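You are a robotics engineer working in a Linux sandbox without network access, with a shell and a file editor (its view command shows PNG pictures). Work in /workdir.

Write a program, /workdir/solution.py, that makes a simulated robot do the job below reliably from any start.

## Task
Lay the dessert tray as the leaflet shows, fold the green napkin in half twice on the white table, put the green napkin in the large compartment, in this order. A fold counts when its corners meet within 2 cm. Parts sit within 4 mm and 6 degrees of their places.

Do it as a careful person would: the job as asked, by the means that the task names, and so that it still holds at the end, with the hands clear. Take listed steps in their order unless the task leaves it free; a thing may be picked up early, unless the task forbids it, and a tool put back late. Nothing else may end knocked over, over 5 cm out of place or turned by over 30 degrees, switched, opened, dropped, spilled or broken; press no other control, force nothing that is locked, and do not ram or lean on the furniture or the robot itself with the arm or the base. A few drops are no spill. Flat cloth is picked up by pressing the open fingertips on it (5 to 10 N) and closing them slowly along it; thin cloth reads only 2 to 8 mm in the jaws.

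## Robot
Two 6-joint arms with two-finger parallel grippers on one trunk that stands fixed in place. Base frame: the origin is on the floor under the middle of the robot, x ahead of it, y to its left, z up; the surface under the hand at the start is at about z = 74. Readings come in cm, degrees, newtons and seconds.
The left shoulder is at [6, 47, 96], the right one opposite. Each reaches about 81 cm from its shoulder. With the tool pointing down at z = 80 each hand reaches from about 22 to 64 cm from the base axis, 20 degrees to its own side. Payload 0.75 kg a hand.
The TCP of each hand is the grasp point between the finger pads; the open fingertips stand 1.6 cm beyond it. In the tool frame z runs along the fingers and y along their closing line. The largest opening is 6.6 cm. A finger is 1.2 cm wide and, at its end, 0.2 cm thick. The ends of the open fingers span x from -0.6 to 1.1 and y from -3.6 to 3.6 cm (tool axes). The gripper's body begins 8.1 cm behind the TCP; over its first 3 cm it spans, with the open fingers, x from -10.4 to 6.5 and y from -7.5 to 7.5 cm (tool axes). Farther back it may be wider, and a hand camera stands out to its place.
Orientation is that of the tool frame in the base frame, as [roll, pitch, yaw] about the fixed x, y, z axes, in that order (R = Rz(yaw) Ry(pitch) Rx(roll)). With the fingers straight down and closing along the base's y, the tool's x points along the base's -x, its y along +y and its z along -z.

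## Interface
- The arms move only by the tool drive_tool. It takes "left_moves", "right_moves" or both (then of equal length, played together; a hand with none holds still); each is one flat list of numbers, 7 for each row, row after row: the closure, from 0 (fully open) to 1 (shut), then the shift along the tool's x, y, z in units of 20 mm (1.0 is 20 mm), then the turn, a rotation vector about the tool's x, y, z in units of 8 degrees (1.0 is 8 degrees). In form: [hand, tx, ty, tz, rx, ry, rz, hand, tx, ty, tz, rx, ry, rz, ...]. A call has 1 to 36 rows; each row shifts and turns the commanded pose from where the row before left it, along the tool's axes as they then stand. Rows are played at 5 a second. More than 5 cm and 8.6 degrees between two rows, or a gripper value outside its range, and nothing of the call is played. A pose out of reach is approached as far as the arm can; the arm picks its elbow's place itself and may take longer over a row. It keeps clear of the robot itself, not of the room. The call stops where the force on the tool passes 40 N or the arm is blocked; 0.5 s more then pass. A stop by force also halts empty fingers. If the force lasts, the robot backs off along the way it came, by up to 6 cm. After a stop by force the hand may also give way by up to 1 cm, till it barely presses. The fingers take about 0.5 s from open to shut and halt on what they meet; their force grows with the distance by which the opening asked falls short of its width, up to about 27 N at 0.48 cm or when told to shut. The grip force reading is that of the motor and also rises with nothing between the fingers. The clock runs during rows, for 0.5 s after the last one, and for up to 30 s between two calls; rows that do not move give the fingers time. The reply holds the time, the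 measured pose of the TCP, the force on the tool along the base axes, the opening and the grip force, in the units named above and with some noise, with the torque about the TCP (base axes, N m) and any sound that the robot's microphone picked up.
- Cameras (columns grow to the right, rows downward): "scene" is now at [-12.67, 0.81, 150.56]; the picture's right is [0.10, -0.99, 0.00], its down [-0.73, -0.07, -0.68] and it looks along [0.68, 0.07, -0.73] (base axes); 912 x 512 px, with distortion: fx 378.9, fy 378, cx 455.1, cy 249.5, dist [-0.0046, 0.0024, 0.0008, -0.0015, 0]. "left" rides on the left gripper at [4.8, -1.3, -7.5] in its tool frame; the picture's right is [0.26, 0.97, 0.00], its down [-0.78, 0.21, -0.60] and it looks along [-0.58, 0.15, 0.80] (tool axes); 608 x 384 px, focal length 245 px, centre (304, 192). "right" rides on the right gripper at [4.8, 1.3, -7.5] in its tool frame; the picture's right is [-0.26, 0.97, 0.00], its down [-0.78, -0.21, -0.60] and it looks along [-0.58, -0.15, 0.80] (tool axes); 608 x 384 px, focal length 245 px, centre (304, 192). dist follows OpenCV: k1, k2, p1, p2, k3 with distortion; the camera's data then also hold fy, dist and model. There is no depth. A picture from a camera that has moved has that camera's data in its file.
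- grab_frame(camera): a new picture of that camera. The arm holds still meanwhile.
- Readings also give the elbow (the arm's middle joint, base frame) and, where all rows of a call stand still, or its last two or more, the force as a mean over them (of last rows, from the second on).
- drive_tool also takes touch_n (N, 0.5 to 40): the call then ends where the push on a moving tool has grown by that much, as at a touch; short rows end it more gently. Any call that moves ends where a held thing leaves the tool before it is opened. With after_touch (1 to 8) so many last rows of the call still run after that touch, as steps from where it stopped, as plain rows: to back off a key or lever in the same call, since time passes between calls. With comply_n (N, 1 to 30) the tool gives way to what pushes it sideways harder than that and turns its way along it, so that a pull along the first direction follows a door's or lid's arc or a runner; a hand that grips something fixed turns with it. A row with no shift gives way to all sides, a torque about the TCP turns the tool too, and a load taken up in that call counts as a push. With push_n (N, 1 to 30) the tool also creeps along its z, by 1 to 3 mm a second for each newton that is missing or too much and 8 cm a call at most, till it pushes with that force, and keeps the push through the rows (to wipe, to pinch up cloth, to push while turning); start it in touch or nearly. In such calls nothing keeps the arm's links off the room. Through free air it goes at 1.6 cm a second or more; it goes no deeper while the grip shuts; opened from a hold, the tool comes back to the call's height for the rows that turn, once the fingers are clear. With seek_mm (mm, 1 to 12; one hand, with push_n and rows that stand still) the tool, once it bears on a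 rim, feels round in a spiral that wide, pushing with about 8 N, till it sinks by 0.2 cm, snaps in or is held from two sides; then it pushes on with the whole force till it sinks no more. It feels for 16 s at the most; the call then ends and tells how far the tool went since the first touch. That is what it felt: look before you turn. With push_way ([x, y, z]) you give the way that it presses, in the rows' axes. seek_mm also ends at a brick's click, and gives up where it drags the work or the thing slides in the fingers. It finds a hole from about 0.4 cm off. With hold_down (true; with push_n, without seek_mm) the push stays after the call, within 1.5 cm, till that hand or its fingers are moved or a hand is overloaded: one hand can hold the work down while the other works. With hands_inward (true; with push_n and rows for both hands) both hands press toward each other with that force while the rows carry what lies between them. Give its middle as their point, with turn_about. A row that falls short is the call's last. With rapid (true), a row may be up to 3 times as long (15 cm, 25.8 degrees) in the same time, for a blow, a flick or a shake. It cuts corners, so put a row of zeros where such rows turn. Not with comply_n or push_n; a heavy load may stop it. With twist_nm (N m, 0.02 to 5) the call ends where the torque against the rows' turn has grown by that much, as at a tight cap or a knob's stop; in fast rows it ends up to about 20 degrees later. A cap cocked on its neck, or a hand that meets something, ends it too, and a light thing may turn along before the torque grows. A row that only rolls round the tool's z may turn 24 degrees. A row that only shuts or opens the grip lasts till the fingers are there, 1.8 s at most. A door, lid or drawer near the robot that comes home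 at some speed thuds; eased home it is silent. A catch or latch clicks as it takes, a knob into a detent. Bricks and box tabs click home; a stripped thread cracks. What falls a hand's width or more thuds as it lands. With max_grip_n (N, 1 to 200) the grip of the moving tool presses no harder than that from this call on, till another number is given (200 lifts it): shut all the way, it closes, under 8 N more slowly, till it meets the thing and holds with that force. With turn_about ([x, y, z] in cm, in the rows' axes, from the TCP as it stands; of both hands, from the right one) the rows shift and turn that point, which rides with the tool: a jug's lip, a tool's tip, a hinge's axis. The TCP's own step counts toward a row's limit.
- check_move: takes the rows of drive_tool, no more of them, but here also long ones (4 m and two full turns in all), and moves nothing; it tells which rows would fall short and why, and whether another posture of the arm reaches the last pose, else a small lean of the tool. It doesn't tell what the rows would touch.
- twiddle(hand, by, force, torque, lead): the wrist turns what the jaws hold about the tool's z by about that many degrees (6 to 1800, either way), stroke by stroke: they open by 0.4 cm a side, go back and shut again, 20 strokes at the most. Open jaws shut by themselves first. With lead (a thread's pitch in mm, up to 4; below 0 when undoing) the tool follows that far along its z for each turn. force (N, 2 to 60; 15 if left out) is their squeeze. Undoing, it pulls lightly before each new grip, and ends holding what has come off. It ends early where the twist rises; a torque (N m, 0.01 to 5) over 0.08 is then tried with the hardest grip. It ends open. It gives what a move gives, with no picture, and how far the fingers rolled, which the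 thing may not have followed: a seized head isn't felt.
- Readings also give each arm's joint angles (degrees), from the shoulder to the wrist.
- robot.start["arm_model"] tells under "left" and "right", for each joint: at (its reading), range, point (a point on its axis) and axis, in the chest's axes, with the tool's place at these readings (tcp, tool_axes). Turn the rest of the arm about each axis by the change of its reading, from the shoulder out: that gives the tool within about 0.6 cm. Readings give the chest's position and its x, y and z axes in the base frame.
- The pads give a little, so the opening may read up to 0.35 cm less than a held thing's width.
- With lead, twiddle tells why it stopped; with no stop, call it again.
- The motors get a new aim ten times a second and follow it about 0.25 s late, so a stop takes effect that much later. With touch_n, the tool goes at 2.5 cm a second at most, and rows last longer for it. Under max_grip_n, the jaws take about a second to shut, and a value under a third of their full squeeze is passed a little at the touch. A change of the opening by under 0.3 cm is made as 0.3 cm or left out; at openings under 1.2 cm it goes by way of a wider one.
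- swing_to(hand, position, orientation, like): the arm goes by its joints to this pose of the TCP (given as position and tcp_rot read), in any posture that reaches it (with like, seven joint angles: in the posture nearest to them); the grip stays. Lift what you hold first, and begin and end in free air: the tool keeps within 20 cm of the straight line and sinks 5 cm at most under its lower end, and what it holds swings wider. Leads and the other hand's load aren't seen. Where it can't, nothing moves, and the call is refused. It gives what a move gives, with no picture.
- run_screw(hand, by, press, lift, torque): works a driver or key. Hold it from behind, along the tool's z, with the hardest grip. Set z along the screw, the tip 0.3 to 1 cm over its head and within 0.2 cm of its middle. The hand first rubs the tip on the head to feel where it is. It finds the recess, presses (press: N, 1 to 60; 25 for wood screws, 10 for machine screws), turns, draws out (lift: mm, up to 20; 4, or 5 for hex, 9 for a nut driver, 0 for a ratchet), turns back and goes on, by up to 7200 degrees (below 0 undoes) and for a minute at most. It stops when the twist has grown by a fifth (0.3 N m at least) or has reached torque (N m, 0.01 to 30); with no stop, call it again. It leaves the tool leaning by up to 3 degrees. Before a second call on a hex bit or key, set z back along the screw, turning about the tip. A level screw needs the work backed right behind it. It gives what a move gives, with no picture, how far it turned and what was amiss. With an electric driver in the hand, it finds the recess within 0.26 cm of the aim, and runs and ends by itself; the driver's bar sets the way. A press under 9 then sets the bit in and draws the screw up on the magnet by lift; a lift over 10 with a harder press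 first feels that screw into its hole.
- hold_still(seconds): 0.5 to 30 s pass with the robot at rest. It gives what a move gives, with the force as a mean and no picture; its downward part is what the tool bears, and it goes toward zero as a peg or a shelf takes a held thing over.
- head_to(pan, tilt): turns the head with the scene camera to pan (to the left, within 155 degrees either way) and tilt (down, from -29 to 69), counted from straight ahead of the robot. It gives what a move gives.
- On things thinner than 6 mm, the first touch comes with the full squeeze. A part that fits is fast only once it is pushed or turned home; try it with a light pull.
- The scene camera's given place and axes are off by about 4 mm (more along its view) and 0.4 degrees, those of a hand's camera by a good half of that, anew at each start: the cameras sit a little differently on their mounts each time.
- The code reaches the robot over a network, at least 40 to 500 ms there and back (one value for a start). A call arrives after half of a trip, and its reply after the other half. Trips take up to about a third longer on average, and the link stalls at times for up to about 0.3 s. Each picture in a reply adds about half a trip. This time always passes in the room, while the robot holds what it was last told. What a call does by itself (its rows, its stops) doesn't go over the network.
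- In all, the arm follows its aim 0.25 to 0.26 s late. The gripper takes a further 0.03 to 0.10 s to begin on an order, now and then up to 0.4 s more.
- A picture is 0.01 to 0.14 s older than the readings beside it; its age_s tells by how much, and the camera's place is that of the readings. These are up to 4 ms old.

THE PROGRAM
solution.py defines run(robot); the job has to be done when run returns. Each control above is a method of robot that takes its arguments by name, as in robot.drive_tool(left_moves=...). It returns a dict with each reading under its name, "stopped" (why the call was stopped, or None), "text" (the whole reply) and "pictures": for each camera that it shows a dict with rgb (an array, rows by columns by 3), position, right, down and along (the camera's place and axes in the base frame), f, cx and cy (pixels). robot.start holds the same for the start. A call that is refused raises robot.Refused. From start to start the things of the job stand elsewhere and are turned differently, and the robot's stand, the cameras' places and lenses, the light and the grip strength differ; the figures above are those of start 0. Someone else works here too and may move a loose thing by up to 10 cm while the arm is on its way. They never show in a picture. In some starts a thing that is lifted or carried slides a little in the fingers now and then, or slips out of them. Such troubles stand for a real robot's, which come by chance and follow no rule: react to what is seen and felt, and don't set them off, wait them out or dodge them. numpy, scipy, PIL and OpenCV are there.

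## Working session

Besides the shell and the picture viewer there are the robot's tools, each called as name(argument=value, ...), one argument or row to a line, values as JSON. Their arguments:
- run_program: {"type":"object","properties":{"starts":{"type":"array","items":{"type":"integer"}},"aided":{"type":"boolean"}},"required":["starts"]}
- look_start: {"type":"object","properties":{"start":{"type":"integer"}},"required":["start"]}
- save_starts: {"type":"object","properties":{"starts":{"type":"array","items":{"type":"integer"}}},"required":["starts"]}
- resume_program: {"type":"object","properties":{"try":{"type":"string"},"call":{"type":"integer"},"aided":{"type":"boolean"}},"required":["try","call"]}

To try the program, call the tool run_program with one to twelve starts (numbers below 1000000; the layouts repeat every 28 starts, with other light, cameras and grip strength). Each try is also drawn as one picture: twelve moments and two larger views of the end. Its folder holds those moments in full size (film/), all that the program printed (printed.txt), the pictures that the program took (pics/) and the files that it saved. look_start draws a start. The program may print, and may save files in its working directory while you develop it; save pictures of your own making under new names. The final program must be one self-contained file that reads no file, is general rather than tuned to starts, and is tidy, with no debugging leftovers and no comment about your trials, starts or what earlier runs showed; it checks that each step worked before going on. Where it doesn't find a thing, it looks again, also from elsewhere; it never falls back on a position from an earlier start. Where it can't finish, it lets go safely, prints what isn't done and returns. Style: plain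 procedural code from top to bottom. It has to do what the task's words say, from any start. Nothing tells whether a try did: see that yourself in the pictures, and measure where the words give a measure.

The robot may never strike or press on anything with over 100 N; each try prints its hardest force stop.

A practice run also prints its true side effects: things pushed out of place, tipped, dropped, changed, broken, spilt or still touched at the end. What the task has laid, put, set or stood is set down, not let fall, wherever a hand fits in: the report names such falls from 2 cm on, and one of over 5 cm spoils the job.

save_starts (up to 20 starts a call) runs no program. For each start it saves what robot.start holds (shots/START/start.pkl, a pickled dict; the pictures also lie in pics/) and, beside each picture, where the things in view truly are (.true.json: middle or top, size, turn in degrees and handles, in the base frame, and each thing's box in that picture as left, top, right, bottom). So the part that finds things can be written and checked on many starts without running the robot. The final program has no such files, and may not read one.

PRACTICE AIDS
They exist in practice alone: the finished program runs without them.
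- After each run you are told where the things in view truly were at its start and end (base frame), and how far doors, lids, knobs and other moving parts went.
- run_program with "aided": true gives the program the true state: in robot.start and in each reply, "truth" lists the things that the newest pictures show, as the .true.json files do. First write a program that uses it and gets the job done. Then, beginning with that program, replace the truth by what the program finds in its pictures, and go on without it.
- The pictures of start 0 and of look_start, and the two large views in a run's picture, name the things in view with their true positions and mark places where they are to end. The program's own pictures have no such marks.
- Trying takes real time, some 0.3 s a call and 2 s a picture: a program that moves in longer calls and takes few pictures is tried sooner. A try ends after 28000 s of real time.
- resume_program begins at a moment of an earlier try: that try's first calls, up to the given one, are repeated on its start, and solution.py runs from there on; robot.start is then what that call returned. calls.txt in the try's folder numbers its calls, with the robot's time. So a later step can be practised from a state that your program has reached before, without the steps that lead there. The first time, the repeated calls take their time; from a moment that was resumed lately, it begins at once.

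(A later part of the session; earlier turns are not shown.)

```bash
cd /workdir; cat dev/p5_cloth.py
```

```text
# ---------------------------------------------------------------- seeing the napkin

SIZE = 33.4                                     # of the napkin
PINCH = 5.4                                     # opening from which cloth is pinched up
MARGIN = 1.0                                    # of cloth round each fingertip
PRESS = 0.4                                     # aiming so far under the table presses with 5 to 10 N
PATIENCE = 1800                                 # seconds after which the napkin is not spread out again
HAND_BODY = hand_points(0)[48:]
ANY_TURN = (0, 15, -15, 30, -30, 45, -45, 180, 150, -150)      # of the left hand from a corner's bisector
ALONG_SIDE = (-45,)                             # the jaws close along the napkin's side edge
SPAN = 30.0                                     # between hands that hold the napkin at both sides
DRAPE = [(0, 29), (0.05, 26.3), (0.23, 25), (0.43, 22), (0.65, 16), (0.87, 8), (1, 1.5)]    # share of the way, height
OPEN_ENOUGH = (0.52, 0.64, 0.7, 0.7, 0.72, 0.72, 0.72, 2)      # share of the napkin that must show to lay it afresh


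def green_map(pic, z=TABLE + 0.2):
    green = from_above(pic, pic["green"] * (pic["fingers"] == 0), z) > 0.12
    return cv2.morphologyEx(np.uint8(green), cv2.MORPH_CLOSE, disc(0.75)) > 0


def cloth_map(pic, z=TABLE + 0.2):
    """The cells of the table that the napkin covers in this picture."""
    labels = ndimage.label(green_map(pic, z))[0]
    return ndimage.binary_fill_holes(labels == 1 + np.bincount(labels.ravel(), minlength=2)[1:].argmax())


def find_napkin(z=TABLE + 0.2):
    """A scene picture with the empty hands out of the way, and the cells that the napkin covers in it."""
    park(*[hand for hand in SIDE if not holds_cloth(hand)])
    for pan in (0.0, 25.0, -25.0):
        turn_head(pan)
        L.tag='state'
        pic = look("scene")
        L.tag=''
        cloth = cloth_map(pic, z)
        if area(cloth) > 0.02:
            return pic, cloth
    raise Unfinished("the napkin is nowhere to be seen")


def outline(cloth):
    """Points round the cloth, a cell apart."""
    rings = cv2.findContours(np.uint8(cloth), cv2.RETR_EXTERNAL, cv2.CHAIN_APPROX_NONE)[0]
    ring = MAP_ORIGIN + CELL * max(rings, key=len)[:, 0, ::-1]
    ring = ndimage.gaussian_filter1d(ring, 1.2, axis=0, mode="wrap")
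    length = np.cumsum(norm(ring - np.roll(ring, 1, 0)))
    return np.stack([np.interp(np.arange(0, length[-1], CELL), length, c, period=length[-1]) for c in ring.T], 1)


def corners_of(ring):
    """The outline's corners: place, way inward, and how far each is from being sharp and square."""
    soft = ndimage.uniform_filter1d(ring, 5, axis=0, mode="wrap")
    a, b = np.roll(soft, 5, 0), np.roll(soft, -5, 0)
    u, v = unit(np.roll(soft, 14, 0) - a), unit(np.roll(soft, -14, 0) - b)
    angle = np.degrees(np.arctan2(cross(u, v), np.sum(u * v, 1))) * np.sign(-cross(ring, np.roll(ring, -1, 0)).sum()) % 360
    bend = norm(np.roll(ring, 10, 0) + np.roll(ring, -10, 0) - 2 * ring) * (angle < 150)
    found = []
    for k in np.flatnonzero((bend == ndimage.maximum_filter1d(bend, 17, mode="wrap")) & (bend > 1.5)):
        place = a[k] + u[k] * np.clip(cross(b[k] - a[k], v[k]) / cross(u[k], v[k]), -2, 0)
        found.append({"place": place, "inward": unit(u[k] + v[k]), "angle": angle[k], "index": k,
                      "blunt": norm(ring - place).min()})
    return found


def area(cloth):
    """How much of the table the napkin covers, as a share of its own size."""
    return cloth.sum() * (CELL / SIZE) ** 2


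def square_of(cloth):
    """The middle, the sides, the heading and the fullness of the smallest rectangle round the cloth."""
    middle, sides, yaw = cv2.minAreaRect(np.float32(MAP_XY[cloth]))
    sides = np.array(sides[::-1] if round(yaw / 90) % 2 else sides)
    return np.array(middle), sides, yaw - 90 * round(yaw / 90), cloth.sum() * CELL ** 2 / np.prod(sides + CELL)


def sharp_corner(cloth, signs):
    """Where the two edges beside this corner of the cloth would meet, and how far its tip is from there."""
    middle, sides, yaw, _ = square_of(cloth)
    F = rot_z(yaw)[:2, :2]
    inward = sides / 2 - (outline(cloth) - middle) @ F * signs
    edges = [inward[(abs(inward[:, 1 - k] - 5.5) < 2.5) & (inward[:, k] < 6), k] for k in (0, 1)]
    meeting = np.array([np.median(edge) if len(edge) else 6.0 for edge in edges])
    return middle + F @ ((sides / 2 - meeting) * signs), norm(inward[inward.sum(1).argmin()] - meeting - 0.2)


def stripe(pic, cloth, through, way, reach=4.0):
    """The points, from edge to edge, of the napkin's white stripe that runs this way near that place."""
    F, aside, along = rot_z(way)[:2, :2], np.arange(-reach - 0.75, reach + 0.8, CELL), np.arange(-22, 22, 2 * CELL)
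    points = through + np.stack(np.meshgrid(along, aside, indexing="ij"), -1) @ F.T
    pale = np.log(0.06 + sample(pic["rgb"][..., 0], project(pic, np.dstack([points, np.full(points.shape[:2], TABLE + 0.3)]))))
    points = points[:, 3:-3]
    score = np.clip(pale[:, 3:-3] - np.maximum(pale[:, :-6], pale[:, 6:]), 0, 0.4) * on_map(cloth, points)
    jump = 0.03 * (np.arange(score.shape[1])[:, None] - np.arange(score.shape[1])) ** 2
    for k in range(1, len(score)):
        score[k] += (score[k - 1] - jump).max(1)
    path = [score[-1].argmax()]
    for row in score[-2::-1]:
        path.append((row - jump[path[-1]]).argmax())
    line = ndimage.zoom(ndimage.gaussian_filter1d(points[np.arange(len(path)), path[::-1]], 1.5, axis=0), (4, 1), order=1)
    return line[on_map(cloth, line)]


def middle_stripe(pic, cloth):
    """The stripe across the middle of the napkin, if that lies flat enough, with its far corners sharp."""
    _, sides, yaw, fullness = square_of(cloth)
    (left, right), blunt = zip(*[sharp_corner(cloth, (1, side)) for side in (1, -1)])
    note("FLAT", sides, yaw, fullness, norm(left - right), np.array(blunt))
    if sides[0] < 25.5 or fullness < 0.82 or abs(yaw) > 15 or max(*blunt, SIZE - 1.1 - norm(left - right)) > S["tolerance"]:
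        return None
    along = heading(left - right)
    out = rot_z(along - 90)[:2, 0]
    lines = [stripe(pic, cloth, (left + right) / 2 - k * SIZE / 4 * out, along, 2.75) for k in (1, 2)]
    if min(len(line) for line in lines) < 200:
        return None
    chord = lines[1][-1] - lines[1][0]
    spacing = -np.diff([ends @ out for ends in [np.array([right, left])] + [line[[14, -15]] for line in lines]], axis=0)
    note("STRIPE", norm(chord), np.ptp(cross(lines[1], unit(chord))), heading(chord), spacing.ravel())
    straight = norm(chord) > 31.2 and np.ptp(cross(lines[1], unit(chord))) < 1.2
    return lines[1] if straight and abs(spacing - 8.1).max() < 1.2 else None


# ---------------------------------------------------------------- handling cloth

def fingertips(hand):
    p, R = tcp(hand)
    return p + R @ TIPS


def holds_cloth(*hands):
    return all(S["closure"][hand] == 1 and width(hand) > 0.11 for hand in hands)


def hand_pose(hand, place, yaw, level_tips=False, opening=0.0, leans=(0, 10, -10, 20, -20, 30, -30, 40, 48, 56)):
    """The cost and the pose of the most upright hand whose fingertips are at that place."""
    options = []
    for lean in leans:
        R = tool_axes(yaw, lean, None if level_tips else bearing(hand, place))
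        p = place - R @ TIPS + 0.47 * abs(R[2, 0]) * UP
        body, spare = p + hand_points(opening)[12:] @ R.T, ease(hand, p, R)
        blocked = spare < 0 or (body[:, 2] < on_map(S["relief"], body)).any()
        options.append(((lean / 30) ** 2 + 4 * np.exp(-spare / 10) + 1000 * blocked, (p, R)))
    return min(options, key=lambda option: option[0])


def plan_pinch(hand, cloth, corner, turns):
    """The cost, spot and yaw of the pinch nearest to a corner that has both fingertips well on the cloth."""
    depth = CELL * ndimage.distance_transform_edt(cloth)
    spots = MAP_XY[(norm(MAP_XY - corner["place"]) < 9) & (depth > MARGIN)]
    plans = [(1000, None, None)]
    for turn in turns:
        yaw = heading(corner["inward"]) + SIDE[hand] * turn
        tip = PINCH / 2 * rot_z(yaw)[:2, 1]
        good = spots[np.minimum(on_map(depth, spots + tip), on_map(depth, spots - tip)) > MARGIN]
        if len(good):
            spot = good[norm(good - corner["place"]).argmin()]
            cost = hand_pose(hand, at(spot, TABLE), yaw, True, OPENING)[0]
            plans.append((cost + norm(spot - corner["place"]) / 2 + min(abs(turn) / 45, 2), spot, yaw))
    return min(plans, key=lambda plan: plan[0])


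def hover(poses, cloth, opening=PINCH):
    """Bring the open hands over their poses; returns their pictures, or None if the napkin lies otherwise now."""
    for hand in poses:
        S["closure"][hand] = 1 - opening / OPENING
    travel({hand: within_reach(hand, p + 4.5 * UP - R[:, 2], R) for hand, (p, R) in poses.items()}, alone=False)
    L.tag='above'
    pics = {hand: look(hand) for hand in poses}
    L.tag=''
    for hand, pic in pics.items():
        tips = poses[hand][0] + poses[hand][1] @ TIPS
        shown = (from_above(pic, pic["fingers"], tips[2], 1) == 0) & (norm(MAP_XY - tips[:2]) < 12)
        differ = (green_map(pic, tips[2] + 0.2) != cloth) & shown
        note("differ", CELL * ndimage.distance_transform_edt(differ).max())
        if cv2.erode(np.uint8(differ), disc(2.75)).any():
            return None
    return pics


def press_on(poses, exact=False):
    """Press the fingertips on the cloth."""
    move({hand: [(p + (1.2 if exact else 0.8) * UP, R)] for hand, (p, R) in poses.items()}, step=1.2, rest=1)
    for hand, (p, R) in poses.items() if exact else []:
        settle(hand, p + 0.7 * UP, -UP, within=0.1, press=1.4)
    free = {hand: S["reply"][hand + "_force"][2] for hand in poses}
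    move({hand: [(p - PRESS * UP, R)] for hand, (p, R) in poses.items()}, step=0.5, rest=1)
    for _ in range(2):
        light = [hand for hand in poses if S["reply"][hand + "_force"][2] - free[hand] < 5]
        if light:
            drive({hand: [np.r_[S["closure"][hand], -0.2 * UP @ poses[hand][1], 0, 0, 0]] for hand in light})
    [note("press", hand, "lean", int(np.degrees(np.arcsin(-R[2, 0]))), "f", S["reply"][hand + "_force"][2] - free[hand], (fingertips(hand) - p - R @ TIPS) @ rot_z(heading(-R[:, 0]))) for hand, (p, R) in poses.items()]


def sweep_jaws(hands, opening, shift, count):
    """Work the jaws while the hands shift."""
    closure, rows = 1 - opening / OPENING, {}
    for hand in hands:
        step = shift / count @ tcp(hand)[1] / 2
        rows[hand] = [np.r_[c, step, 0, 0, 0] for c in np.linspace(S["closure"][hand], closure, count + 1)[1:]]
        rows[hand] += [[closure, 0, 0, 0, 0, 0, 0]] * 2
        S["closure"][hand] = closure
    drive(rows)


def lift(hands, height):
    move({hand: [(tcp(hand)[0] + height * UP, tcp(hand)[1])] for hand in hands}, step=1.2)


def pinch(poses):
    """Press the open fingertips on the cloth and close them along it; tells whether it is held."""
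    press_on(poses)
    if set_jaws(poses, 0, 4):
        set_jaws(poses, 0)
    lift(poses, 2.4)
    return holds_cloth(*poses)


def take_corners(cloth, corners, turns):
    """Pinch up a corner with each of these hands; tells whether they are held."""
    poses = {}
    for hand, corner in corners.items():
        cost, spot, yaw = plan_pinch(hand, cloth, corner, turns)
        if cost >= 1000:
            return False
        S["twist"][hand] = wrap(yaw - heading(corner["inward"]))
        poses[hand] = hand_pose(hand, at(spot, TABLE), yaw, True, OPENING)[1]
    return bool(hover(poses, cloth)) and pinch(poses)


def hands_apart():
    return norm(fingertips("left") - fingertips("right"))


def let_go(*hands):
    """Lower what these hands hold to the table, open them and lift them clear."""
    high = [hand for hand in hands if holds_cloth(hand) and fingertips(hand)[2] > TABLE + 4]
    if high:
        guide([{hand: (at(np.maximum(fingertips(hand)[:2], [S["edge"] + 16, S["lane"] + 8]), z), heading(-tcp(hand)[1][:, 0]))
                for hand in high} for z in (fingertips(high[0])[2], TABLE + 3.5)])
    set_jaws(hands, PINCH, 3)
    move({hand: [within_reach(hand, tcp(hand)[0] + 5 * UP - 2 * tcp(hand)[1][:, 2], tcp(hand)[1])] for hand in hands}, step=1.5)


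def guide(stops, step=2.0, rest=1):
    """Take the fingertips through places; each stop gives a hand's place and yaw. Tells whether the cloth got there."""
    routes = {hand: [hand_pose(hand, *stop[hand])[1] for stop in stops] for hand in stops[0]}
    move({hand: way(hand, *route[0]) + route[1:] for hand, route in routes.items()}, step, rest)
    return holds_cloth(*routes) and all(norm(tcp(hand)[0] - routes[hand][-1][0]) < 5 for hand in routes)


def find_room():
    """Note the y at which the right hand can work clear of the tray, and how far out both hands can go."""
    S["relief"] = cv2.dilate(relief(without=NAPKIN), disc(1.5))
    rows = (MAP_XY[:, 0, 0] > S["edge"] + 2) & (MAP_XY[:, 0, 0] < S["edge"] + 30)
    taken = (S["relief"][rows] > TABLE).any(0) & (MAP_XY[0, :, 1] < 0)
    S["lane"] = max(MAP_XY[0, taken, 1].max(initial=-99) + 6.5, -6.0)
    S["far"] = min(60, 45.5 + before_leaflet(np.linspace([50, -10], [50, 30])).min())


def trail():
    """Let the napkin hang from the left hand, then draw it out along the table, so that a corner trails."""
    start, out = np.array([S["edge"] + 7, S["lane"] + 2]), rot_z(68)[:2, 0]
    yaw = -100 + S["twist"]["left"]
    return (guide([{"left": (at(fingertips("left"), TABLE + 16), heading(-tcp("left")[1][:, 0]))}], 3.5, 0)
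            and guide([{"left": (at(start + 6 * out, TABLE + 42), yaw)}], 3.5, 3)
            and guide([{"left": (at(start + far * out, TABLE + z), yaw)} for far, z in ((0, 39), (17, 22), (35, 3), (38, 1))], 2.5))


def abreast(x, z, span):
    """A stop with both hands side by side, z above the table."""
    return {hand: (np.array([x, S["lane"] + span * (hand == "left"), TABLE + z]), -45 * SIDE[hand] + S["twist"][hand])
            for hand in SIDE}


def hang_and_lay(span, inward=False, release=True):
    """Lift the napkin with both hands, hold it taut and lay it down, away from the robot or toward it.

    The edge that hung free comes to lie flat: nearest if it is laid outward, farthest if it is laid inward.
    """
    if inward:
        first, last = min(S["edge"] + 37, S["far"] + 2), S["edge"] + 5.5
    else:
        first, last = S["edge"] + 0.5, min(S["edge"] + 31, S["far"] - 1)
    lifted = {hand: (at(fingertips(hand), TABLE + 16), heading(-tcp(hand)[1][:, 0])) for hand in SIDE}
    laid = (guide([lifted], 3.0, 0) and guide([abreast(first + (last - first) / 8, 33, span)], 3.0, 3)
            and guide([abreast(first + share * (last - first), z, span) for share, z in DRAPE], 2.5))
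    S["laid inward"] = laid and inward
    if laid and release:
        set_jaws(SIDE, PINCH, 2)
        guide([abreast(last + (-1 if inward else 2), 6, span)], 1.5, 0)
    return laid


def fetch(cloth):
    """Bring the napkin to the middle of the table with the hand that reaches it better."""
    depth = CELL * ndimage.distance_transform_edt(cloth)
    spots = [at(spot, TABLE + TRAY_FLOOR * on_tray(at(spot, 0))) for spot in MAP_XY[depth > min(3.5, 0.7 * depth.max())]]
    plans = [(*hand_pose(hand, spot, bearing(hand, spot), True, OPENING), hand)
             for hand in SIDE for spot in spots[::1 + len(spots) // 40]]
    cost, pose, hand = min(plans, key=lambda plan: plan[0])
    if cost >= 1000:
        raise Unfinished("the napkin is out of reach")
    if hover({hand: pose}, cloth) and pinch({hand: pose}):
        there = np.array([S["edge"] + 16, 14.0 - 4 * SIDE[hand]])
        guide([{hand: (at(place, TABLE + z), bearing(hand, place))}
               for place, z in ((fingertips(hand), 14), (at(pose[0], 0) * [0.9, 1, 1], 38), (there, 38), (there, 4))], 3.0)
    let_go(hand)


def take_next_corner(cloth, corners, shortest):
    """With the napkin held, take a further corner and lay the napkin down by both; tells whether that went well.

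    The right hand takes the corner farthest from the left one; then the left hand changes to a corner next to that.
    """
    both = holds_cloth(*SIDE)
    hand, other, turns = ("left", "right", ALONG_SIDE) if both else ("right", "left", ANY_TURN)
    costs = []
    for corner in corners:
        far = norm(corner["place"] - fingertips(other)[:2])
        costs.append((abs(far - 28) if both else -far) / 2 + abs(corner["angle"] - 90) / 10 + 2 * corner["blunt"]
                     + plan_pinch(hand, cloth, corner, turns)[0] / 2 + 1000 * (far < (21 if both else shortest)))
    if not holds_cloth(other) or min(costs, default=100) >= 100 or area(cloth) > 0.52:
        return False
    if both:
        let_go(hand)
    return (take_corners(cloth, {hand: corners[np.argmin(costs)]}, turns)
            and hang_and_lay(min(hands_apart() + 4, 27.5) if both else min(hands_apart() + 2.5, 37), release=both))


def lay_afresh(cloth, passes):
    """Take the two nearest corners and lay the napkin down anew; tells whether they were fit for that."""
    ring = outline(cloth)
    near = {hand: {"place": ring[(ring @ [1, -SIDE[hand]]).argmin()], "inward": unit(np.array([1, -SIDE[hand]]))}
            for hand in SIDE}
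    apart = norm(near["left"]["place"] - near["right"]["place"])
    if (not 24 < apart < 36 or area(cloth) < max(OPEN_ENOUGH[passes] - 0.15 * (apart > 30), OPEN_ENOUGH[0])
            or any(plan_pinch(hand, cloth, near[hand], ALONG_SIDE)[0] > 100 for hand in SIDE)):
        return False
    inward = apart > 31.0 and not S["laid inward"]
    note("PASS", apart, inward)
    if not (take_corners(cloth, near, ALONG_SIDE) and hang_and_lay(np.interp(hands_apart(), (23, 29.7), (26, SPAN)), inward)):
        let_go(*SIDE)
    return True


def take_tip(cloth, corners, away_from):
    """Take the napkin with the left hand by a tip, far from that place if one is given, and trail it.

    A square corner is preferred: a pinch on a narrow tip would lock the pleats that run into it.
    """
    ring = outline(cloth)
    tips = corners + [{"place": p, "inward": unit(ring.mean(0) - p), "angle": 140} for p in ring[::20]]
    away_from, weight = (ring.mean(0), 0.4) if away_from is None else (away_from, 1.5)
    costs = [plan_pinch("left", cloth, tip, ANY_TURN)[0] + max(abs(tip["angle"] - 95) - 15, 0) / 5
             - weight * norm(tip["place"] - away_from) for tip in tips]
    if min(costs) > 100:
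        fetch(cloth)
    elif not (take_corners(cloth, {"left": tips[np.argmin(costs)]}, ANY_TURN) and trail()):
        let_go("left")


def spread_out(anew):
    """Open the napkin out till it lies flat; returns the cells that it covers and its middle stripe."""
    passes, last_hold, shortest = 0, None, 30
    while S["reply"]["t"] < S["time up"]:
        held = [hand for hand in SIDE if holds_cloth(hand)]
        pic, cloth = find_napkin()
        corners = [corner for corner in corners_of(outline(cloth))
                   if all(norm(corner["place"] - fingertips(hand)[:2]) > 12 for hand in held)]
        note("STATE", S["reply"]["t"], held, area(cloth), [(c['place'].round().tolist(), int(c['angle'])) for c in corners])
        line = middle_stripe(pic, cloth) if S["laid inward"] and not anew and area(cloth) > 0.7 else None
        if line is not None:
            return cloth, line
        if held:
            last_hold = fingertips(held[0])[:2] if len(held) == 1 else np.array([150.0, 12.0])
            went_well = take_next_corner(cloth, corners, shortest)
            last_hold, shortest = None if went_well else last_hold, 30 if went_well or len(held) == 2 else 24.5
            if not went_well:
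                let_go(*SIDE)
        elif lay_afresh(cloth, passes):
            passes, S["tolerance"] = passes + 1, min(S["tolerance"] + 0.2 * S["laid inward"], 1.8)
        else:
            passes = 0
            take_tip(cloth, corners, last_hold)
        anew = False
    raise Unfinished("the napkin could not be spread out")
```

```bash
cd /workdir; cat runs/063_start13/out.txt | cut -c1-260 | head -30; for s in 2 4 7 23 27 10; do echo == $s; grep -nE "STRIP |SWUNG|## |YAW|SQUARE|SCOOP|NUDGE|nudged|GATHER|INSIDE|STOP|Not done" runs/063_start$s/out.txt | tail -40 | cut -c1-230; done
```

```text
21:25:37
  STOP 30 quick_start>move>follow>drive stopped in row 17 (right hand): the force on the tool passed its limit at 40 N (the readings are from after the stop); the commanded pose is now the m
39 cleared 97.3 162.31
40 TRAY [ 60.54 -31.76 -87.01] goal [ 48.6  -31.76 -87.01]
40 stroke 0.74 [ -0.38 -18.1    2.5 ]
43 matches 54 58 [-0.03  0.07  0.01]
53 TRAY [ 60.54 -31.76 -87.01] goal [ 48.6  -31.76 -87.01]
53 stroke 0.74 [ -0.38 -18.1    2.5 ]
56 matches 50 60 [-0.08  0.1   0.01]
66 TRAY [ 60.54 -31.76 -87.01] goal [ 48.6  -31.76 -87.01]
66 stroke 0.74 [ -0.38 -18.1    2.5 ]
69 matches 52 58 [-0.04  0.09 -0.  ]
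80 TRAY [ 60.54 -31.76 -87.01] goal [ 48.6  -31.76 -87.01]
80 stroke 0.74 [ -0.38 -18.1    2.5 ]
83 matches 54 59 [-0.05  0.1   0.  ]
94 TRAY [ 60.54 -31.76 -87.01] goal [ 48.6  -31.76 -87.01]
94 stroke 0.74 [ -0.38 -18.1    2.5 ]
97 matches 51 56 [-0.1   0.09  0.01]
109 TRAY [ 60.54 -31.76 -87.01] goal [ 48.6  -31.76 -87.01]
109 stroke 0.74 [ -0.38 -18.1    2.5 ]
112 matches 50 58 [-0.1   0.1   0.01]
123 TRAY [ 60.54 -31.76 -87.01] goal [ 48.6  -31.76 -87.01]
123 stroke 0.74 [ -0.38 -18.1    2.5 ]
126 matches 55 58 [-0.09  0.1  -0.  ]
Traceback (most recent call last):
  File "/workdir/dev/devrun.py", line 35, in go
    try: g[main](L)
         ~~~~~~~^^^
  File "y5.py", line 8, in main
    slide_tray(unturned);slide_tray(S["berth"], 3.0)
== 2
74:234 ## strip t 535.1 open 0.47 R [-3.4  1.8  0.1] L [-5.1  0.6  0.1] [0 1 3 2]
75:235 STRIP [14.25 14.   13.75] [9.3 9.4 9.4 8.9 9.4 9.4 9.4 9.1 9.4 9.2 9.2 8.9 9.4 9.2 8.9]
77:242 SWUNG [-0.65  1.27] short 1.44 [[50.7, -4.3], [47.3, -3.3], [49.5, -2.3], [51.3, -1.7]]
78:244 SWUNG [-0.45  0.65] short 0.71 [[50.8, -4.4], [47.4, -3.5], [49.0, -3.5], [51.0, -2.5]]
79:247 ## square t 565.0 open 0.26 gap 3.64 K [49.5 -3.5 74.2] [[1.3, -0.9, -0.1], [-2.1, -0.0, 0.0], [-0.6, -0.0, 0.0], [1.4, 1.0, 0.0]] real 1878
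80:252 ## ready t 574.7 open 0.26 gap 3.64 K [49.5 -3.5 74.2] [[1.3, -0.9, -0.1], [-2.1, -0.0, 0.0], [-0.6, -0.0, 0.0], [1.4, 1.0, 0.0]] real 1897
81:252 YAW -90.0
82:252 SQUARE [43.25  3.62] [17.5  16.75] 0.0 0.88
84:254 SCOOP 1219.26 [43.25 12.38 74.  ]
85:254 NUDGE 1.47 left [42.55  4.33 74.  ] [-0. -0.  0.] 78.0 30.0
89:259 nudged f [14.3, -11.1, 6.7] 74.16
90:264 ## ready t 605.1 open 0.26 gap 4.3 K [52.8  9.  74.2] [[1.5, 0.6, -0.1], [-0.7, -2.1, 0.0], [-0.2, -0.6, 0.0], [-0.7, 2.2, 0.0]] real 1995
91:264 YAW -18.43
92:264 SQUARE [44.33  4.72] [16.76 17.23] -18.43 0.89
94:266 SCOOP 3.28 [36.38  7.37 74.  ]
97:275 GATHER w 0.25 left lying 0.0
99:278 ## towed t 644.8 open 0.25 gap 4.73 K [45.4  4.9 74.2] [[-0.8, 1.4, -0.1], [2.3, -0.2, 0.0], [0.8, -0.1, 0.0], [-2.3, -1.3, 0.0]] real 2125
100:281 ## towed t 650.2 open 0.24 gap 4.66 K [ 45.5 -16.5  74.2] [[-0.8, 1.5, -0.1], [2.3, -0.1, 0.0], [0.8, -0.0, 0.0], [-2.2, -1.3, 0.1]] real 2174
101:284 ## towed t 655.4 open 0.24 gap 4.67 K [ 43.7 -36.5  75.4] [[-0.7, 1.1, 1.0], [2.3, -0.3, -0.1], [0.7, 0.0, -0.1], [-2.3, -0.8, -0.7]] real 2216
102:291 ## stowed t 665.6 open 0.26 gap 4.66 K [ 43.7 -36.5  75.4] [[-0.7, 1.1, 1.0], [2.3, -0.3, -0.1], [0.7, -0.0, -0.2], [-2.3, -0.7, -0.7]] real 2254
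103:291 INSIDE [-10.09  -8.99] [6.93 9.46] 81.63
104:291 SQUARE [ 49.42 -45.67] [18.19 16.86] -8.37 0.93
105:291 SQUARE [ 49.42 -45.67] [18.19 16.86] -8.37 0.93
== 4
57:209 ## strip t 537.2 open 0.5 R [-2.4  2.5  2.1] L [0.2 0.4 0. ] [2 3 1 0]
58:210 STRIP [14.75 14.75 14.5 ] [7.9 7.9 8.  8.  8.3 8.4 8.2 8.2 8.3 8.6 8.4 8.2 8.2 8.5 8.3]
60:216 SWUNG [-0.65  0.85] short 0.61 [[51.8, -4.2], [51.9, -3.0], [51.3, -4.5], [50.8, -4.5]]
61:219 ## square t 560.3 open 0.26 gap 1.78 K [51.4 -4.  74.3] [[0.3, -0.2, 0.1], [0.4, 1.0, 0.0], [-0.2, -0.5, -0.2], [-0.7, -0.4, 0.1]] real 1781
62:224 ## ready t 569.6 open 0.26 gap 1.78 K [51.4 -4.  74.3] [[0.3, -0.2, 0.1], [0.4, 1.0, 0.0], [-0.2, -0.5, -0.2], [-0.7, -0.4, 0.1]] real 1802
63:224 YAW -90.0
64:224 SQUARE [43.5   4.12] [17.5  16.75] 0.0 0.92
66:226 SCOOP 1219.26 [43.5  12.88 74.  ]
67:226 NUDGE 1.4 left [42.8   4.83 74.  ] [-0. -0.  0.] 78.0 30.0
70:232 nudged f [3.3, -3.2, -0.2] 74.14
71:237 ## ready t 602.4 open 0.27 gap 1.97 K [53.6  9.9 74.3] [[0.3, 0.2, 0.1], [-0.8, 0.9, 0.0], [0.5, -0.4, -0.2], [0.2, -0.8, 0.1]] real 1892
72:237 YAW -16.7
73:237 SQUARE [43.98  4.65] [17.46 17.38] -16.7 0.89
75:239 SCOOP 2.79 [35.62  7.16 74.  ]
78:248 GATHER w 0.23 left lying 0.0
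80:251 ## towed t 644.9 open 0.2 gap 1.78 K [43.1  0.4 74.3] [[-0.3, 0.0, 0.1], [-0.5, -1.0, 0.1], [0.1, 0.4, -0.2], [0.6, 0.4, 0.1]] real 2042
81:254 ## towed t 648.7 open 0.19 gap 1.71 K [ 46.6 -10.6  74.3] [[-0.3, 0.1, 0.1], [-0.6, -0.8, 0.1], [0.2, 0.4, -0.2], [0.7, 0.3, 0.0]] real 2070
82:257 ## towed t 654.3 open 0.2 gap 1.1 K [ 48.  -28.8  74.9] [[-0.3, 0.1, 0.0], [-0.5, -0.4, 0.1], [0.2, 0.1, -0.2], [0.5, 0.0, -0.1]] real 2115
83:264 ## stowed t 665.2 open 0.27 gap 1.19 K [ 48.  -28.8  74.9] [[-0.2, 0.1, 0.0], [-0.5, -0.4, 0.1], [0.2, 0.1, -0.2], [0.6, 0.0, -0.1]] real 2155
84:264 INSIDE [-7.87 -8.74] [9.87 8.98] 76.2
85:264 SQUARE [ 53.94 -38.61] [16.55 16.25] -14.04 0.88
86:264 SQUARE [ 53.94 -38.61] [16.55 16.25] -14.04 0.88
== 7
2:  STOP 45 quick_start>move>follow>drive stopped in row 15 (right hand): the force on the tool passed its limit at 41 N (the readings are from after the stop); the commanded pose is now the m
60:  STOP 213 fold_once>pinch_stripe>set_jaws>drive stopped in row 3 (right hand): the held thing left the tool; the commanded pose is now the measured one
71:254 ## strip t 609.5 open 0.47 R [-0.3  1.6 -0.1] L [0.5 1.6 0. ] [2 1 3 0]
72:255 STRIP [13.75 14.   13.5 ] [8.5 8.  7.6 7.8 7.9 7.9 8.  8.2 8.1 8.  8.2 8.4 7.5 7.7 7.1]
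74:262 SWUNG [-0.65 -1.88] short -1.14 [[49.9, -6.8], [49.2, -4.1], [48.8, -5.4], [49.1, -2.3]]
75:265 SWUNG [-0.65 -0.74] short -0.14 [[49.5, -6.1], [49.2, -4.1], [48.8, -5.4], [47.4, -0.4]]
76:268 ## square t 645.3 open 0.26 gap 6.12 K [48.8 -4.  74.4] [[0.8, -2.1, -0.1], [0.4, -0.1, -0.0], [0.0, -1.3, -0.0], [-1.4, 3.6, 0.2]] real 2339
77:273 ## ready t 655.0 open 0.26 gap 6.12 K [48.8 -4.  74.4] [[0.8, -2.1, -0.1], [0.4, -0.1, -0.0], [0.0, -1.3, -0.0], [-1.4, 3.6, 0.2]] real 2359
78:273 YAW -91.68
79:273 SQUARE [42.1   2.11] [17.93 16.71] -1.68 0.89
81:275 SCOOP 1219.26 [42.36 11.07 74.  ]
82:275 NUDGE 1.67 left [41.4   2.81 74.  ] [0. 0. 0.] 78.0 30.0
85:280 nudged f [7.7, -8.1, -1.7] 74.1
86:285 ## ready t 685.6 open 0.26 gap 5.72 K [50.1  8.  74.2] [[1.9, 0.3, -0.1], [0.4, 0.3, -0.1], [1.4, -0.4, -0.1], [-3.8, -0.1, 0.2]] real 2454
87:285 YAW -20.81
88:285 SQUARE [42.5  3. ] [17.61 17.04] -20.81 0.87
90:287 SCOOP 2.56 [34.27  6.12 74.  ]
91:287 NUDGE 1.47 left [41.8  3.7 74. ] [0.5 0.  0. ] 20.81 60.0
94:293 nudged f [-15.9, 18.3, 7.6] 74.09
== 23
2:  STOP 26 quick_start>move>follow>drive stopped in row 19 (right hand): the force on the tool passed its limit at 40 N (the readings are from after the stop); the commanded pose is now the m
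60:202 ## strip t 530.0 open 0.49 R [-0.2  0.1  0. ] L [-0.4  0.6 -0.1] [0 3 1 2]
61:203 STRIP [14.75 14.   14.25] [8.5 8.5 8.3 7.8 8.1 8.4 8.4 7.9 8.4 8.4 8.4 7.9 8.4 8.5 8.2]
63:209 SWUNG [-0.65 -0.45] short -0.32 [[51.2, -4.2], [51.9, -2.2], [52.2, -4.2], [51.3, -3.9]]
64:212 ## square t 552.6 open 0.27 gap 2.14 K [51.4 -3.7 74.4] [[-0.5, -0.6, -0.3], [0.2, 1.4, -0.0], [0.4, -0.5, 0.8], [-0.2, -0.3, -0.3]] real 2225
65:217 ## ready t 562.5 open 0.27 gap 2.14 K [51.4 -3.7 74.4] [[-0.5, -0.6, -0.3], [0.2, 1.4, -0.0], [0.4, -0.5, 0.8], [-0.2, -0.3, -0.3]] real 2248
66:217 YAW -90.0
67:217 SQUARE [43.12  3.25] [17.75 17.  ] 0.0 0.91
69:219 SCOOP 1219.26 [43.12 12.12 74.  ]
70:219 NUDGE 1.55 left [42.42  3.95 74.  ] [-0. -0.  0.] 78.0 30.0
74:224 nudged f [14.0, -13.1, 6.0] 74.15
75:229 ## ready t 594.5 open 0.26 gap 2.12 K [53.8 10.  74.4] [[0.5, -0.8, -0.3], [-1.0, 0.7, -0.2], [0.1, 0.6, 0.7], [0.3, -0.6, -0.3]] real 2344
76:229 YAW -18.43
77:229 SQUARE [44.03  4.57] [16.76 18.18] -18.43 0.87
79:231 SCOOP 3.13 [36.08  7.22 74.  ]
82:240 GATHER w 0.25 left lying 0.0
84:243 ## towed t 635.1 open 0.21 gap 2.06 K [44.8  2.4 74.3] [[0.7, 0.7, -0.2], [-0.3, -1.1, -0.1], [-0.8, 0.1, 0.6], [0.5, 0.4, -0.2]] real 2485
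85:246 ## towed t 639.0 open 0.21 gap 1.94 K [45.9 -9.1 74.3] [[0.7, 0.6, -0.2], [-0.4, -1.0, -0.1], [-0.7, 0.2, 0.5], [0.5, 0.3, -0.2]] real 2516
== 27
3:  STOP 20 quick_start>move>follow>drive stopped in row 13 (right hand): the force on the tool passed its limit at 40 N (the readings are from after the stop); the commanded pose is now the m
5:  STOP 29 quick_start>move>follow>drive stopped in row 28 (left hand): the force on the tool passed its limit at 40 N (the readings are from after the stop); the commanded pose is now the me
6:  STOP 47 quick_start>move>follow>drive stopped in row 29 (left hand): the force on the tool passed its limit at 42 N (the readings are from after the stop); the commanded pose is now the me
38:  STOP 129 take_corners>pinch>set_jaws>drive stopped in row 3 (left hand): the held thing left the tool; the commanded pose is now the measured one
61:171 ## strip t 448.1 open 0.48 R [0.6 2.3 1.4] L [ 0.   1.2 -1. ] [2 3 1 0]
62:172 STRIP [14.  14.  14.5] [8.2 8.1 7.7 7.9 8.  7.7 7.6 7.5 7.4 7.5 7.4 7.3 7.5 7.4 7.3]
64:179 SWUNG [-0.65 -1.73] short -0.89 [[49.1, -7.8], [49.0, -5.3], [48.7, -5.8], [49.8, -3.8]]
65:182 ## square t 470.9 open 0.27 gap 4.26 K [49.2 -5.7 74.5] [[-0.1, -2.1, -0.3], [-0.2, 0.4, -0.4], [-0.5, -0.1, -0.4], [0.6, 1.9, 1.0]] real 1570
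66:187 ## ready t 480.8 open 0.27 gap 4.26 K [49.2 -5.7 74.5] [[-0.1, -2.1, -0.3], [-0.2, 0.4, -0.4], [-0.5, -0.1, -0.4], [0.6, 1.9, 1.0]] real 1592
67:187 YAW -90.0
68:187 SQUARE [43.    1.62] [18.   17.25] 0.0 0.89
70:189 SCOOP 1219.26 [43.   10.62 74.  ]
71:189 NUDGE 2.87 left [42.3   2.33 74.  ] [0. 0. 0.] 78.0 150.0
74:194 nudged f [-5.9, 12.0, 12.7] 74.2
75:199 ## ready t 512.7 open 0.28 gap 4.0 K [52.7  6.3 74.4] [[1.8, -0.9, -0.4], [-0.5, -0.1, -0.2], [-0.1, -0.5, -0.4], [-1.2, 1.4, 1.0]] real 1694
76:199 YAW -22.48
77:199 SQUARE [44.02  2.69] [18.31 16.82] -22.48 0.89
79:201 SCOOP 2.99 [35.56  6.19 74.  ]
80:201 NUDGE 2.04 left [43.32  3.39 74.  ] [-1.02  0.31  0.  ] 22.48 150.0
83:206 nudged f [13.1, -13.6, -0.3] 74.23
84:211 ## ready t 539.4 open 0.27 gap 3.95 K [49.8 10.1 74.4] [[2.0, -0.1, -0.3], [-0.4, -0.3, -0.2], [0.1, -0.5, -0.3], [-1.6, 1.0, 0.9]] real 1759
85:211 YAW -1.12
86:211 SQUARE [43.42  2.96] [18.47 16.77] -1.12 0.89
88:213 SCOOP 0.61 [34.19  3.15 74.  ]
91:222 GATHER w 0.36 left lying 0.0
93:225 ## towed t 579.4 open 0.21 gap 3.48 K [42.4 -2.2 74.4] [[-0.5, 1.7, -0.2], [0.4, -0.3, -0.2], [0.3, 0.1, -0.4], [-0.4, -1.6, 0.8]] real 1905
94:228 ## towed t 583.7 open 0.21 gap 3.66 K [ 46.5 -15.1  74.5] [[-0.1, 1.8, -0.3], [0.3, -0.4, -0.2], [0.2, 0.1, -0.4], [-0.5, -1.6, 1.0]] real 1942
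95:231 ## towed t 588.9 open 0.21 gap 2.69 K [ 48.5 -33.5  75.1] [[0.7, 1.5, 0.1], [0.3, -0.6, -0.0], [0.0, -0.5, -0.2], [-1.1, -0.5, 0.2]] real 1981
96:238 ## stowed t 599.0 open 0.27 gap 2.69 K [ 48.5 -33.4  75.1] [[0.7, 1.6, 0.2], [0.3, -0.6, -0.0], [0.0, -0.4, -0.2], [-1.1, -0.4, 0.2]] real 2020
97:238 INSIDE [-8.55 -9.06] [10.72  8.73] 75.14
98:238 SQUARE [ 55.38 -42.56] [17.79 16.83] -14.93 0.86
99:238 NUDGE 0.42 right [ 55.7  -39.75  74.6 ] [ 0.24  1.07 -0.  ] 0.0 150.0
102:243 nudged f [-7.6, -3.0, 6.5] 74.77
103:249 ## stowed t 618.9 open 0.27 gap 2.77 K [ 48.6 -32.7  75.1] [[0.7, 1.6, 0.2], [0.3, -0.6, -0.0], [0.0, -0.4, -0.2], [-1.1, -0.5, 0.1]] real 2079
104:249 INSIDE [-9.32 -8.9 ] [9.49 8.86] 76.61
105:249 SQUARE [ 55.46 -41.59] [17.81 16.81] -13.45 0.86
106:249 SQUARE [ 55.46 -41.59] [17.81 16.81] -13.45 0.86
== 10
2:  STOP 25 quick_start>move>follow>drive stopped in row 19 (right hand): the force on the tool passed its limit at 40 N (the readings are from after the stop); the commanded pose is now the m
3:  STOP 32 main>quick_start>set_jaws>drive stopped in row 1 (left hand): the force on the tool passed its limit at 40 N (the readings are from after the stop); the commanded pose is now the mea
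25:  STOP 108 lift>move>follow>drive stopped in row 3 (left hand): the held thing left the tool; the commanded pose is now the measured one
44:  STOP 164 take_corners>pinch>set_jaws>drive stopped in row 3 (left hand): the held thing left the tool; the commanded pose is now the measured one
63:206 ## strip t 510.6 open 0.5 R [0.7 2.1 0. ] L [-3.3  2.2  0. ] [0 1 3 2]
64:207 STRIP [14.75 14.25 14.5 ] [ 7.8  7.7  7.7  7.9  7.8  8.2  8.4  8.6  8.8  9.   9.4  9.4  9.8 10.  10.2]
```

```bash
cd /workdir/dev; cat p1_arm.py | sed -n 1,267p; cat y5.py
```

```text
"""Lay the dessert tray, fold the napkin in half twice and put it in the large compartment.

Lengths are in cm and angles in degrees; places are in the base frame unless said otherwise.
"""
import itertools

import cv2
import numpy as np
from scipy import ndimage
from scipy.optimize import least_squares
from scipy.spatial.transform import Rotation

TABLE = 74.0                                    # height of the table top
TIP = 1.6                                       # fingertips beyond the TCP
TIPS = np.array([0.38, 0.0, TIP])               # the middle of the fingertips (tool frame)
OPENING = 6.6
SIDE = {"left": 1, "right": -1}
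UP = np.array([0.0, 0.0, 1.0])
FLANGE = np.array([[0.0, 0, 1], [0, 1, 0], [-1, 0, 0]])     # tool axes in the last link
# Usual size of an arm's errors: joint offsets, camera shift and turn, base shift and tilt, link lengths.
ARM_ERRORS = np.array([0.8, 0.3, 0.3, 3, 1.5, 3] + [0.2] * 3 + [0.25] * 3 + [0.4, 0.4, 0.2, 0.35, 0.35, 0.15, 0.15])
JOINT_RANGES = np.array([[-170, -100, 13, -135, 7, -171], [170, 69.5, 175, 135, 124, 171]])
NO_ERROR = np.zeros(19)

S = {}                                          # all that is known about the robot and the room


class Unfinished(Exception):
    """A step of the job that could not be done."""


# ---------------------------------------------------------------- geometry

def rot_x(a):
    c, s = np.cos(np.radians(a)), np.sin(np.radians(a))
    return np.array([[1, 0, 0], [0, c, -s], [0, s, c]])


def rot_y(a):
    c, s = np.cos(np.radians(a)), np.sin(np.radians(a))
    return np.array([[c, 0, s], [0, 1, 0], [-s, 0, c]])


def rot_z(a):
    c, s = np.cos(np.radians(a)), np.sin(np.radians(a))
    return np.array([[c, -s, 0], [s, c, 0], [0, 0, 1]])


def rot_vec(v):
    return cv2.Rodrigues(np.radians(np.asarray(v, float)))[0]


def turn_of(R):
    return Rotation.from_matrix(R).as_rotvec(degrees=True)


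def norm(v):
    return np.linalg.norm(v, axis=-1)


def unit(v):
    return v / np.maximum(norm(v), 1e-9)[..., None]


def cross(a, b):
    return a[..., 0] * b[..., 1] - a[..., 1] * b[..., 0]


def wrap(a, period=360):
    return (a + period / 2) % period - period / 2


def heading(v):
    return np.degrees(np.arctan2(v[1], v[0]))


def at(place, z):
    return np.array([place[0], place[1], z], float)


# ---------------------------------------------------------------- the arms

def shoulder(hand):
    return np.array([6.0, 47.0 * SIDE[hand], 96.0])


def bearing(hand, place):
    return heading(at(place, 0) - shoulder(hand))


def tool_axes(yaw, lean=0.0, toward=None):
    """Fingers down and camera facing yaw; then the fingers swing by lean, by default toward yaw."""
    toward = yaw if toward is None else toward
    return rot_z(toward) @ rot_y(-lean) @ rot_z(yaw - toward) @ np.diag([-1.0, 1, -1])


def forward(hand, q, error=NO_ERROR):
    """The tool's pose at these joint angles, on an arm that is built with these errors."""
    q = q + error[:6]
    upper = rot_x(error[15]) @ rot_y(error[16]) @ rot_z(q[0]) @ rot_y(q[1])
    fore = upper @ rot_y(q[2] - 90)
    R = fore @ rot_x(q[3]) @ rot_y(q[4]) @ rot_x(q[5]) @ FLANGE
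    wrist = shoulder(hand) + error[12:15] + upper @ [6, 0, 30 + error[17]] + (30 + error[18]) * fore[:, 0]
    return wrist + 20 * R[:, 2], R


def inverse(hand, p, R):
    """Joint angles for a pose; beyond the reach, those of the stretched arm."""
    wrist = p - 20 * R[:, 2] - shoulder(hand)
    upper, crank = np.hypot(30, 6), np.degrees(np.arctan2(6, 30))
    d = np.clip(norm(wrist), 5, upper + 29.999)
    rise = np.degrees(np.arcsin(wrist[2] / norm(wrist)))
    a = np.degrees(np.arccos((upper ** 2 + d * d - 900) / (2 * upper * d)))
    b = np.degrees(np.arccos((900 + d * d - upper ** 2) / (60 * d)))
    M = (rot_z(heading(wrist)) @ rot_y(b - rise)).T @ R @ FLANGE.T
    last = np.degrees([np.arctan2(M[1, 0], -M[2, 0]), np.arccos(np.clip(M[0, 0], -1, 1)),
                       np.arctan2(M[0, 1], M[0, 2])])
    return np.array([heading(wrist), 90 - rise - a - crank, a + b + crank, *last])


def ease(hand, p, R):
    """Degrees left to the nearest joint limit or stretched posture; below 0 the pose is unusable."""
    q = inverse(hand, p, R)
    return min(67.5 - q[1], q[1] + 70, q[2] - 44, 165 - q[2], 120 - abs(q[3]),
               q[4] - 10, 120 - q[4], 168 - abs(q[5]))


def read_joints(hand):
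    R = Rotation.from_euler("xyz", S["reply"][hand + "_tcp_rot"], degrees=True).as_matrix()
    return inverse(hand, np.array(S["reply"][hand + "_position"], float), R)


def tcp(hand):
    """The true pose of the tool: the readings, corrected by the errors that the calibration found."""
    return forward(hand, read_joints(hand), S["error"][hand])


def joints_for(hand, p, R):
    """What the joints read when the tool truly has this pose."""
    plain = inverse(hand, p, R)
    q = plain - S["error"][hand][:6]
    return q + plain - inverse(hand, *forward(hand, q, S["error"][hand]))


def width(hand):
    return S["reply"][hand + "_gripper_width"]


def drive(rows, **options):
    """Play rows for one or both hands; returns why the robot stopped, or None."""
    for first in range(0, len(next(iter(rows.values()))), 36):
        moves = {hand + "_moves": [float(v) for row in rows[hand][first:first + 36] for v in row]
                 for hand in rows}
        S["reply"] = S["robot"].drive_tool(**moves, **options)
        if S["reply"]["stopped"] or "out of reach" in S["reply"]["text"]:
            for hand in rows:
                S["lead"][hand] = np.zeros(6)
            return S["reply"]["stopped"] or "out of reach"
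    return None


def command_for(q, lead):
    """The command under which the soft joints rest at q, each having last moved in the sense of lead."""
    fore = np.sin(np.radians(q[1] + q[2]))
    load = 0.37 * np.sin(np.radians(q[1] + 11)) + 0.36 * fore
    friction = np.array([0.13, 0.52 + 0.9 * load, 0.35, 0.12, 0.15, 0.18])
    return q + lead * friction - np.array([0, 1.9 * load, 0.4 * fore, 0, 0, 0])


def follow(paths, rest=0, spread=1, **options):
    """Take each hand through its list of poses, with at least spread rows from one to the next."""
    commands = {}
    for hand, poses in paths.items():
        q, lead = read_joints(hand), S["lead"][hand]
        commands[hand] = [command_for(q, lead)]
        for p, R in poses:
            goal = joints_for(hand, p, R)
            wrist = q[3:] if abs(goal[3]) > 135 else q[3:] + wrap(goal[3:] - q[3:])
            goal = np.clip(np.r_[goal[:3], wrist], *JOINT_RANGES)
            moving = abs(goal - q) > [0.05, 0.07, 0.08, 0.15, 0.15, 0.3]
            lead, q = np.where(moving, np.sign(goal - q), lead), np.where(moving, goal, q)
            commands[hand].append(command_for(q, lead))
        S["lead"][hand] = lead
    rows = {hand: [] for hand in paths}
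    for k in range(len(next(iter(paths.values())))):
        for pieces in itertools.count(spread):
            new = {}
            for hand in paths:
                poses = [forward(hand, q) for q in np.linspace(*commands[hand][k:k + 2], pieces + 1)]
                new[hand] = [np.r_[S["closure"][hand], R0.T @ (p1 - p0) / 2, turn_of(R0.T @ R1) / 8]
                             for (p0, R0), (p1, R1) in zip(poses, poses[1:])]
            if all(norm(row[1:4]) < 2.45 and norm(row[4:]) < 1.06 for hand in new for row in new[hand]):
                break
        for hand in paths:
            rows[hand] += new[hand]
    for hand in paths:
        rows[hand] += [[S["closure"][hand], 0, 0, 0, 0, 0, 0]] * rest
    return drive(rows, **options)


def move(goals, step=3.0, rest=0, **options):
    """Take each hand along straight lines through its waypoints, in step with the other hand."""
    paths = {hand: [tcp(hand)] for hand in goals}
    for k in range(len(next(iter(goals.values())))):
        legs = {hand: (goals[hand][k][0] - paths[hand][-1][0],
                       turn_of(paths[hand][-1][1].T @ goals[hand][k][1])) for hand in goals}
        n = int(np.ceil(max(max(norm(shift) / step, norm(turn) / 7.5, 0.5) for shift, turn in legs.values())))
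        for hand, (shift, turn) in legs.items():
            p, R = paths[hand][-1]
            paths[hand] += [(p + shift * i / n, R @ rot_vec(turn * i / n)) for i in range(1, n + 1)]
    return follow({hand: path[1:] for hand, path in paths.items()}, rest, **options)


def settle(hand, goal, axis=None, point=(0, 0, 0), within=0.06, press=0.65):
    """Creep a point of the tool forward along the axis onto the goal, or till it bears on something.

    Sideways it is steered by the wrist alone, whose joints stick the least. Returns how far it stays short.
    """
    asked, first = 0.0, None
    for _ in range(16):
        p, R = tcp(hand)
        ahead = R[:, 2] if axis is None else axis
        x, y, short = np.linalg.solve(np.column_stack([R[:, 0], R[:, 1], ahead]), goal - p - R @ point)
        first = short if first is None else first
        strain, aside = asked - (first - short), np.hypot(x, y)
        if strain > (press if short > 0.22 else 0.3) or short < 0.08 and aside < within:
            break
        step = np.clip(short, 0, 0.3) * (aside < max(2 * within, 0.3 * short))
        x, y = np.array([x, y]) * min(0.85, 0.4 / max(aside, 0.1))
        asked += step
        if drive({hand: [np.r_[S["closure"][hand], (step * ahead @ R + [x, y, 0]) / 2, np.degrees([-y, x, 0]) / 160]]}):
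            return short
    if strain > 0.25:
        drive({hand: [np.r_[S["closure"][hand], (0.15 - strain) * ahead @ R / 2, 0, 0, 0]]})
    return short


def way(hand, p, R, count=4):
    """Waypoints to a pose, along which the wrist rolls the way round that its joint allows."""
    p0, R0 = tcp(hand)
    roll0, roll1 = inverse(hand, p0, R0)[5], inverse(hand, p, R)[5]
    swing = turn_of((R0 @ rot_z(-roll0)).T @ R @ rot_z(-roll1))
    return [(p0 + t * (p - p0), R0 @ rot_z(-roll0) @ rot_vec(t * swing) @ rot_z(roll0 + t * (roll1 - roll0)))
            for t in np.arange(1, count + 1) / count]


def set_jaws(hands, opening, steps=1, **options):
    rows = {}
    for hand in hands:
        closures = np.linspace(S["closure"][hand], np.clip(1 - opening / OPENING, 0, 1), steps + 1)[1:]
        rows[hand] = [[c, 0, 0, 0, 0, 0, 0] for c in closures]
        S["closure"][hand] = closures[-1]
    return drive(rows, **options)


def park(*hands):
    """Lift the hands and take them to their own sides, out of the scene camera's view of the work."""
    for attempt in range(5):
        goals = {}
        for hand in hands:
            p, R = tcp(hand)
            home, aside = np.array([27.0, 67.0 * SIDE[hand], 100.0]), p + attempt * np.array([0, 4 * SIDE[hand], 0])
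            if norm(p - home) > 3:
                goals[hand] = [(at(q, max(q[2], 95.0)), Q) for q, Q in [(aside, R)] + way(hand, home, tool_axes(0))]
        if not goals or not move(goals, step=4.0):
            return
    raise Unfinished("an arm is blocked")
def main(robot):
    print(time.strftime('%H:%M:%S'))
    if START>=28: return
    quick_start(robot);S['parts']={};take_stock([]);home=S['tray']
    S['parts']={n:standing(from_tray(PARTS[n]['place'])) for n in (GLASS,JUG)}
    S["berth"] = tray_for_napkin(home)
    unturned = tray_pose(from_tray(COMPARTMENT, S["berth"]), home[2])
    slide_tray(unturned);slide_tray(S["berth"], 3.0)
    set_jaws(SIDE, OPENING, max_grip_n=200)
    do_napkin();note('DONE')
```

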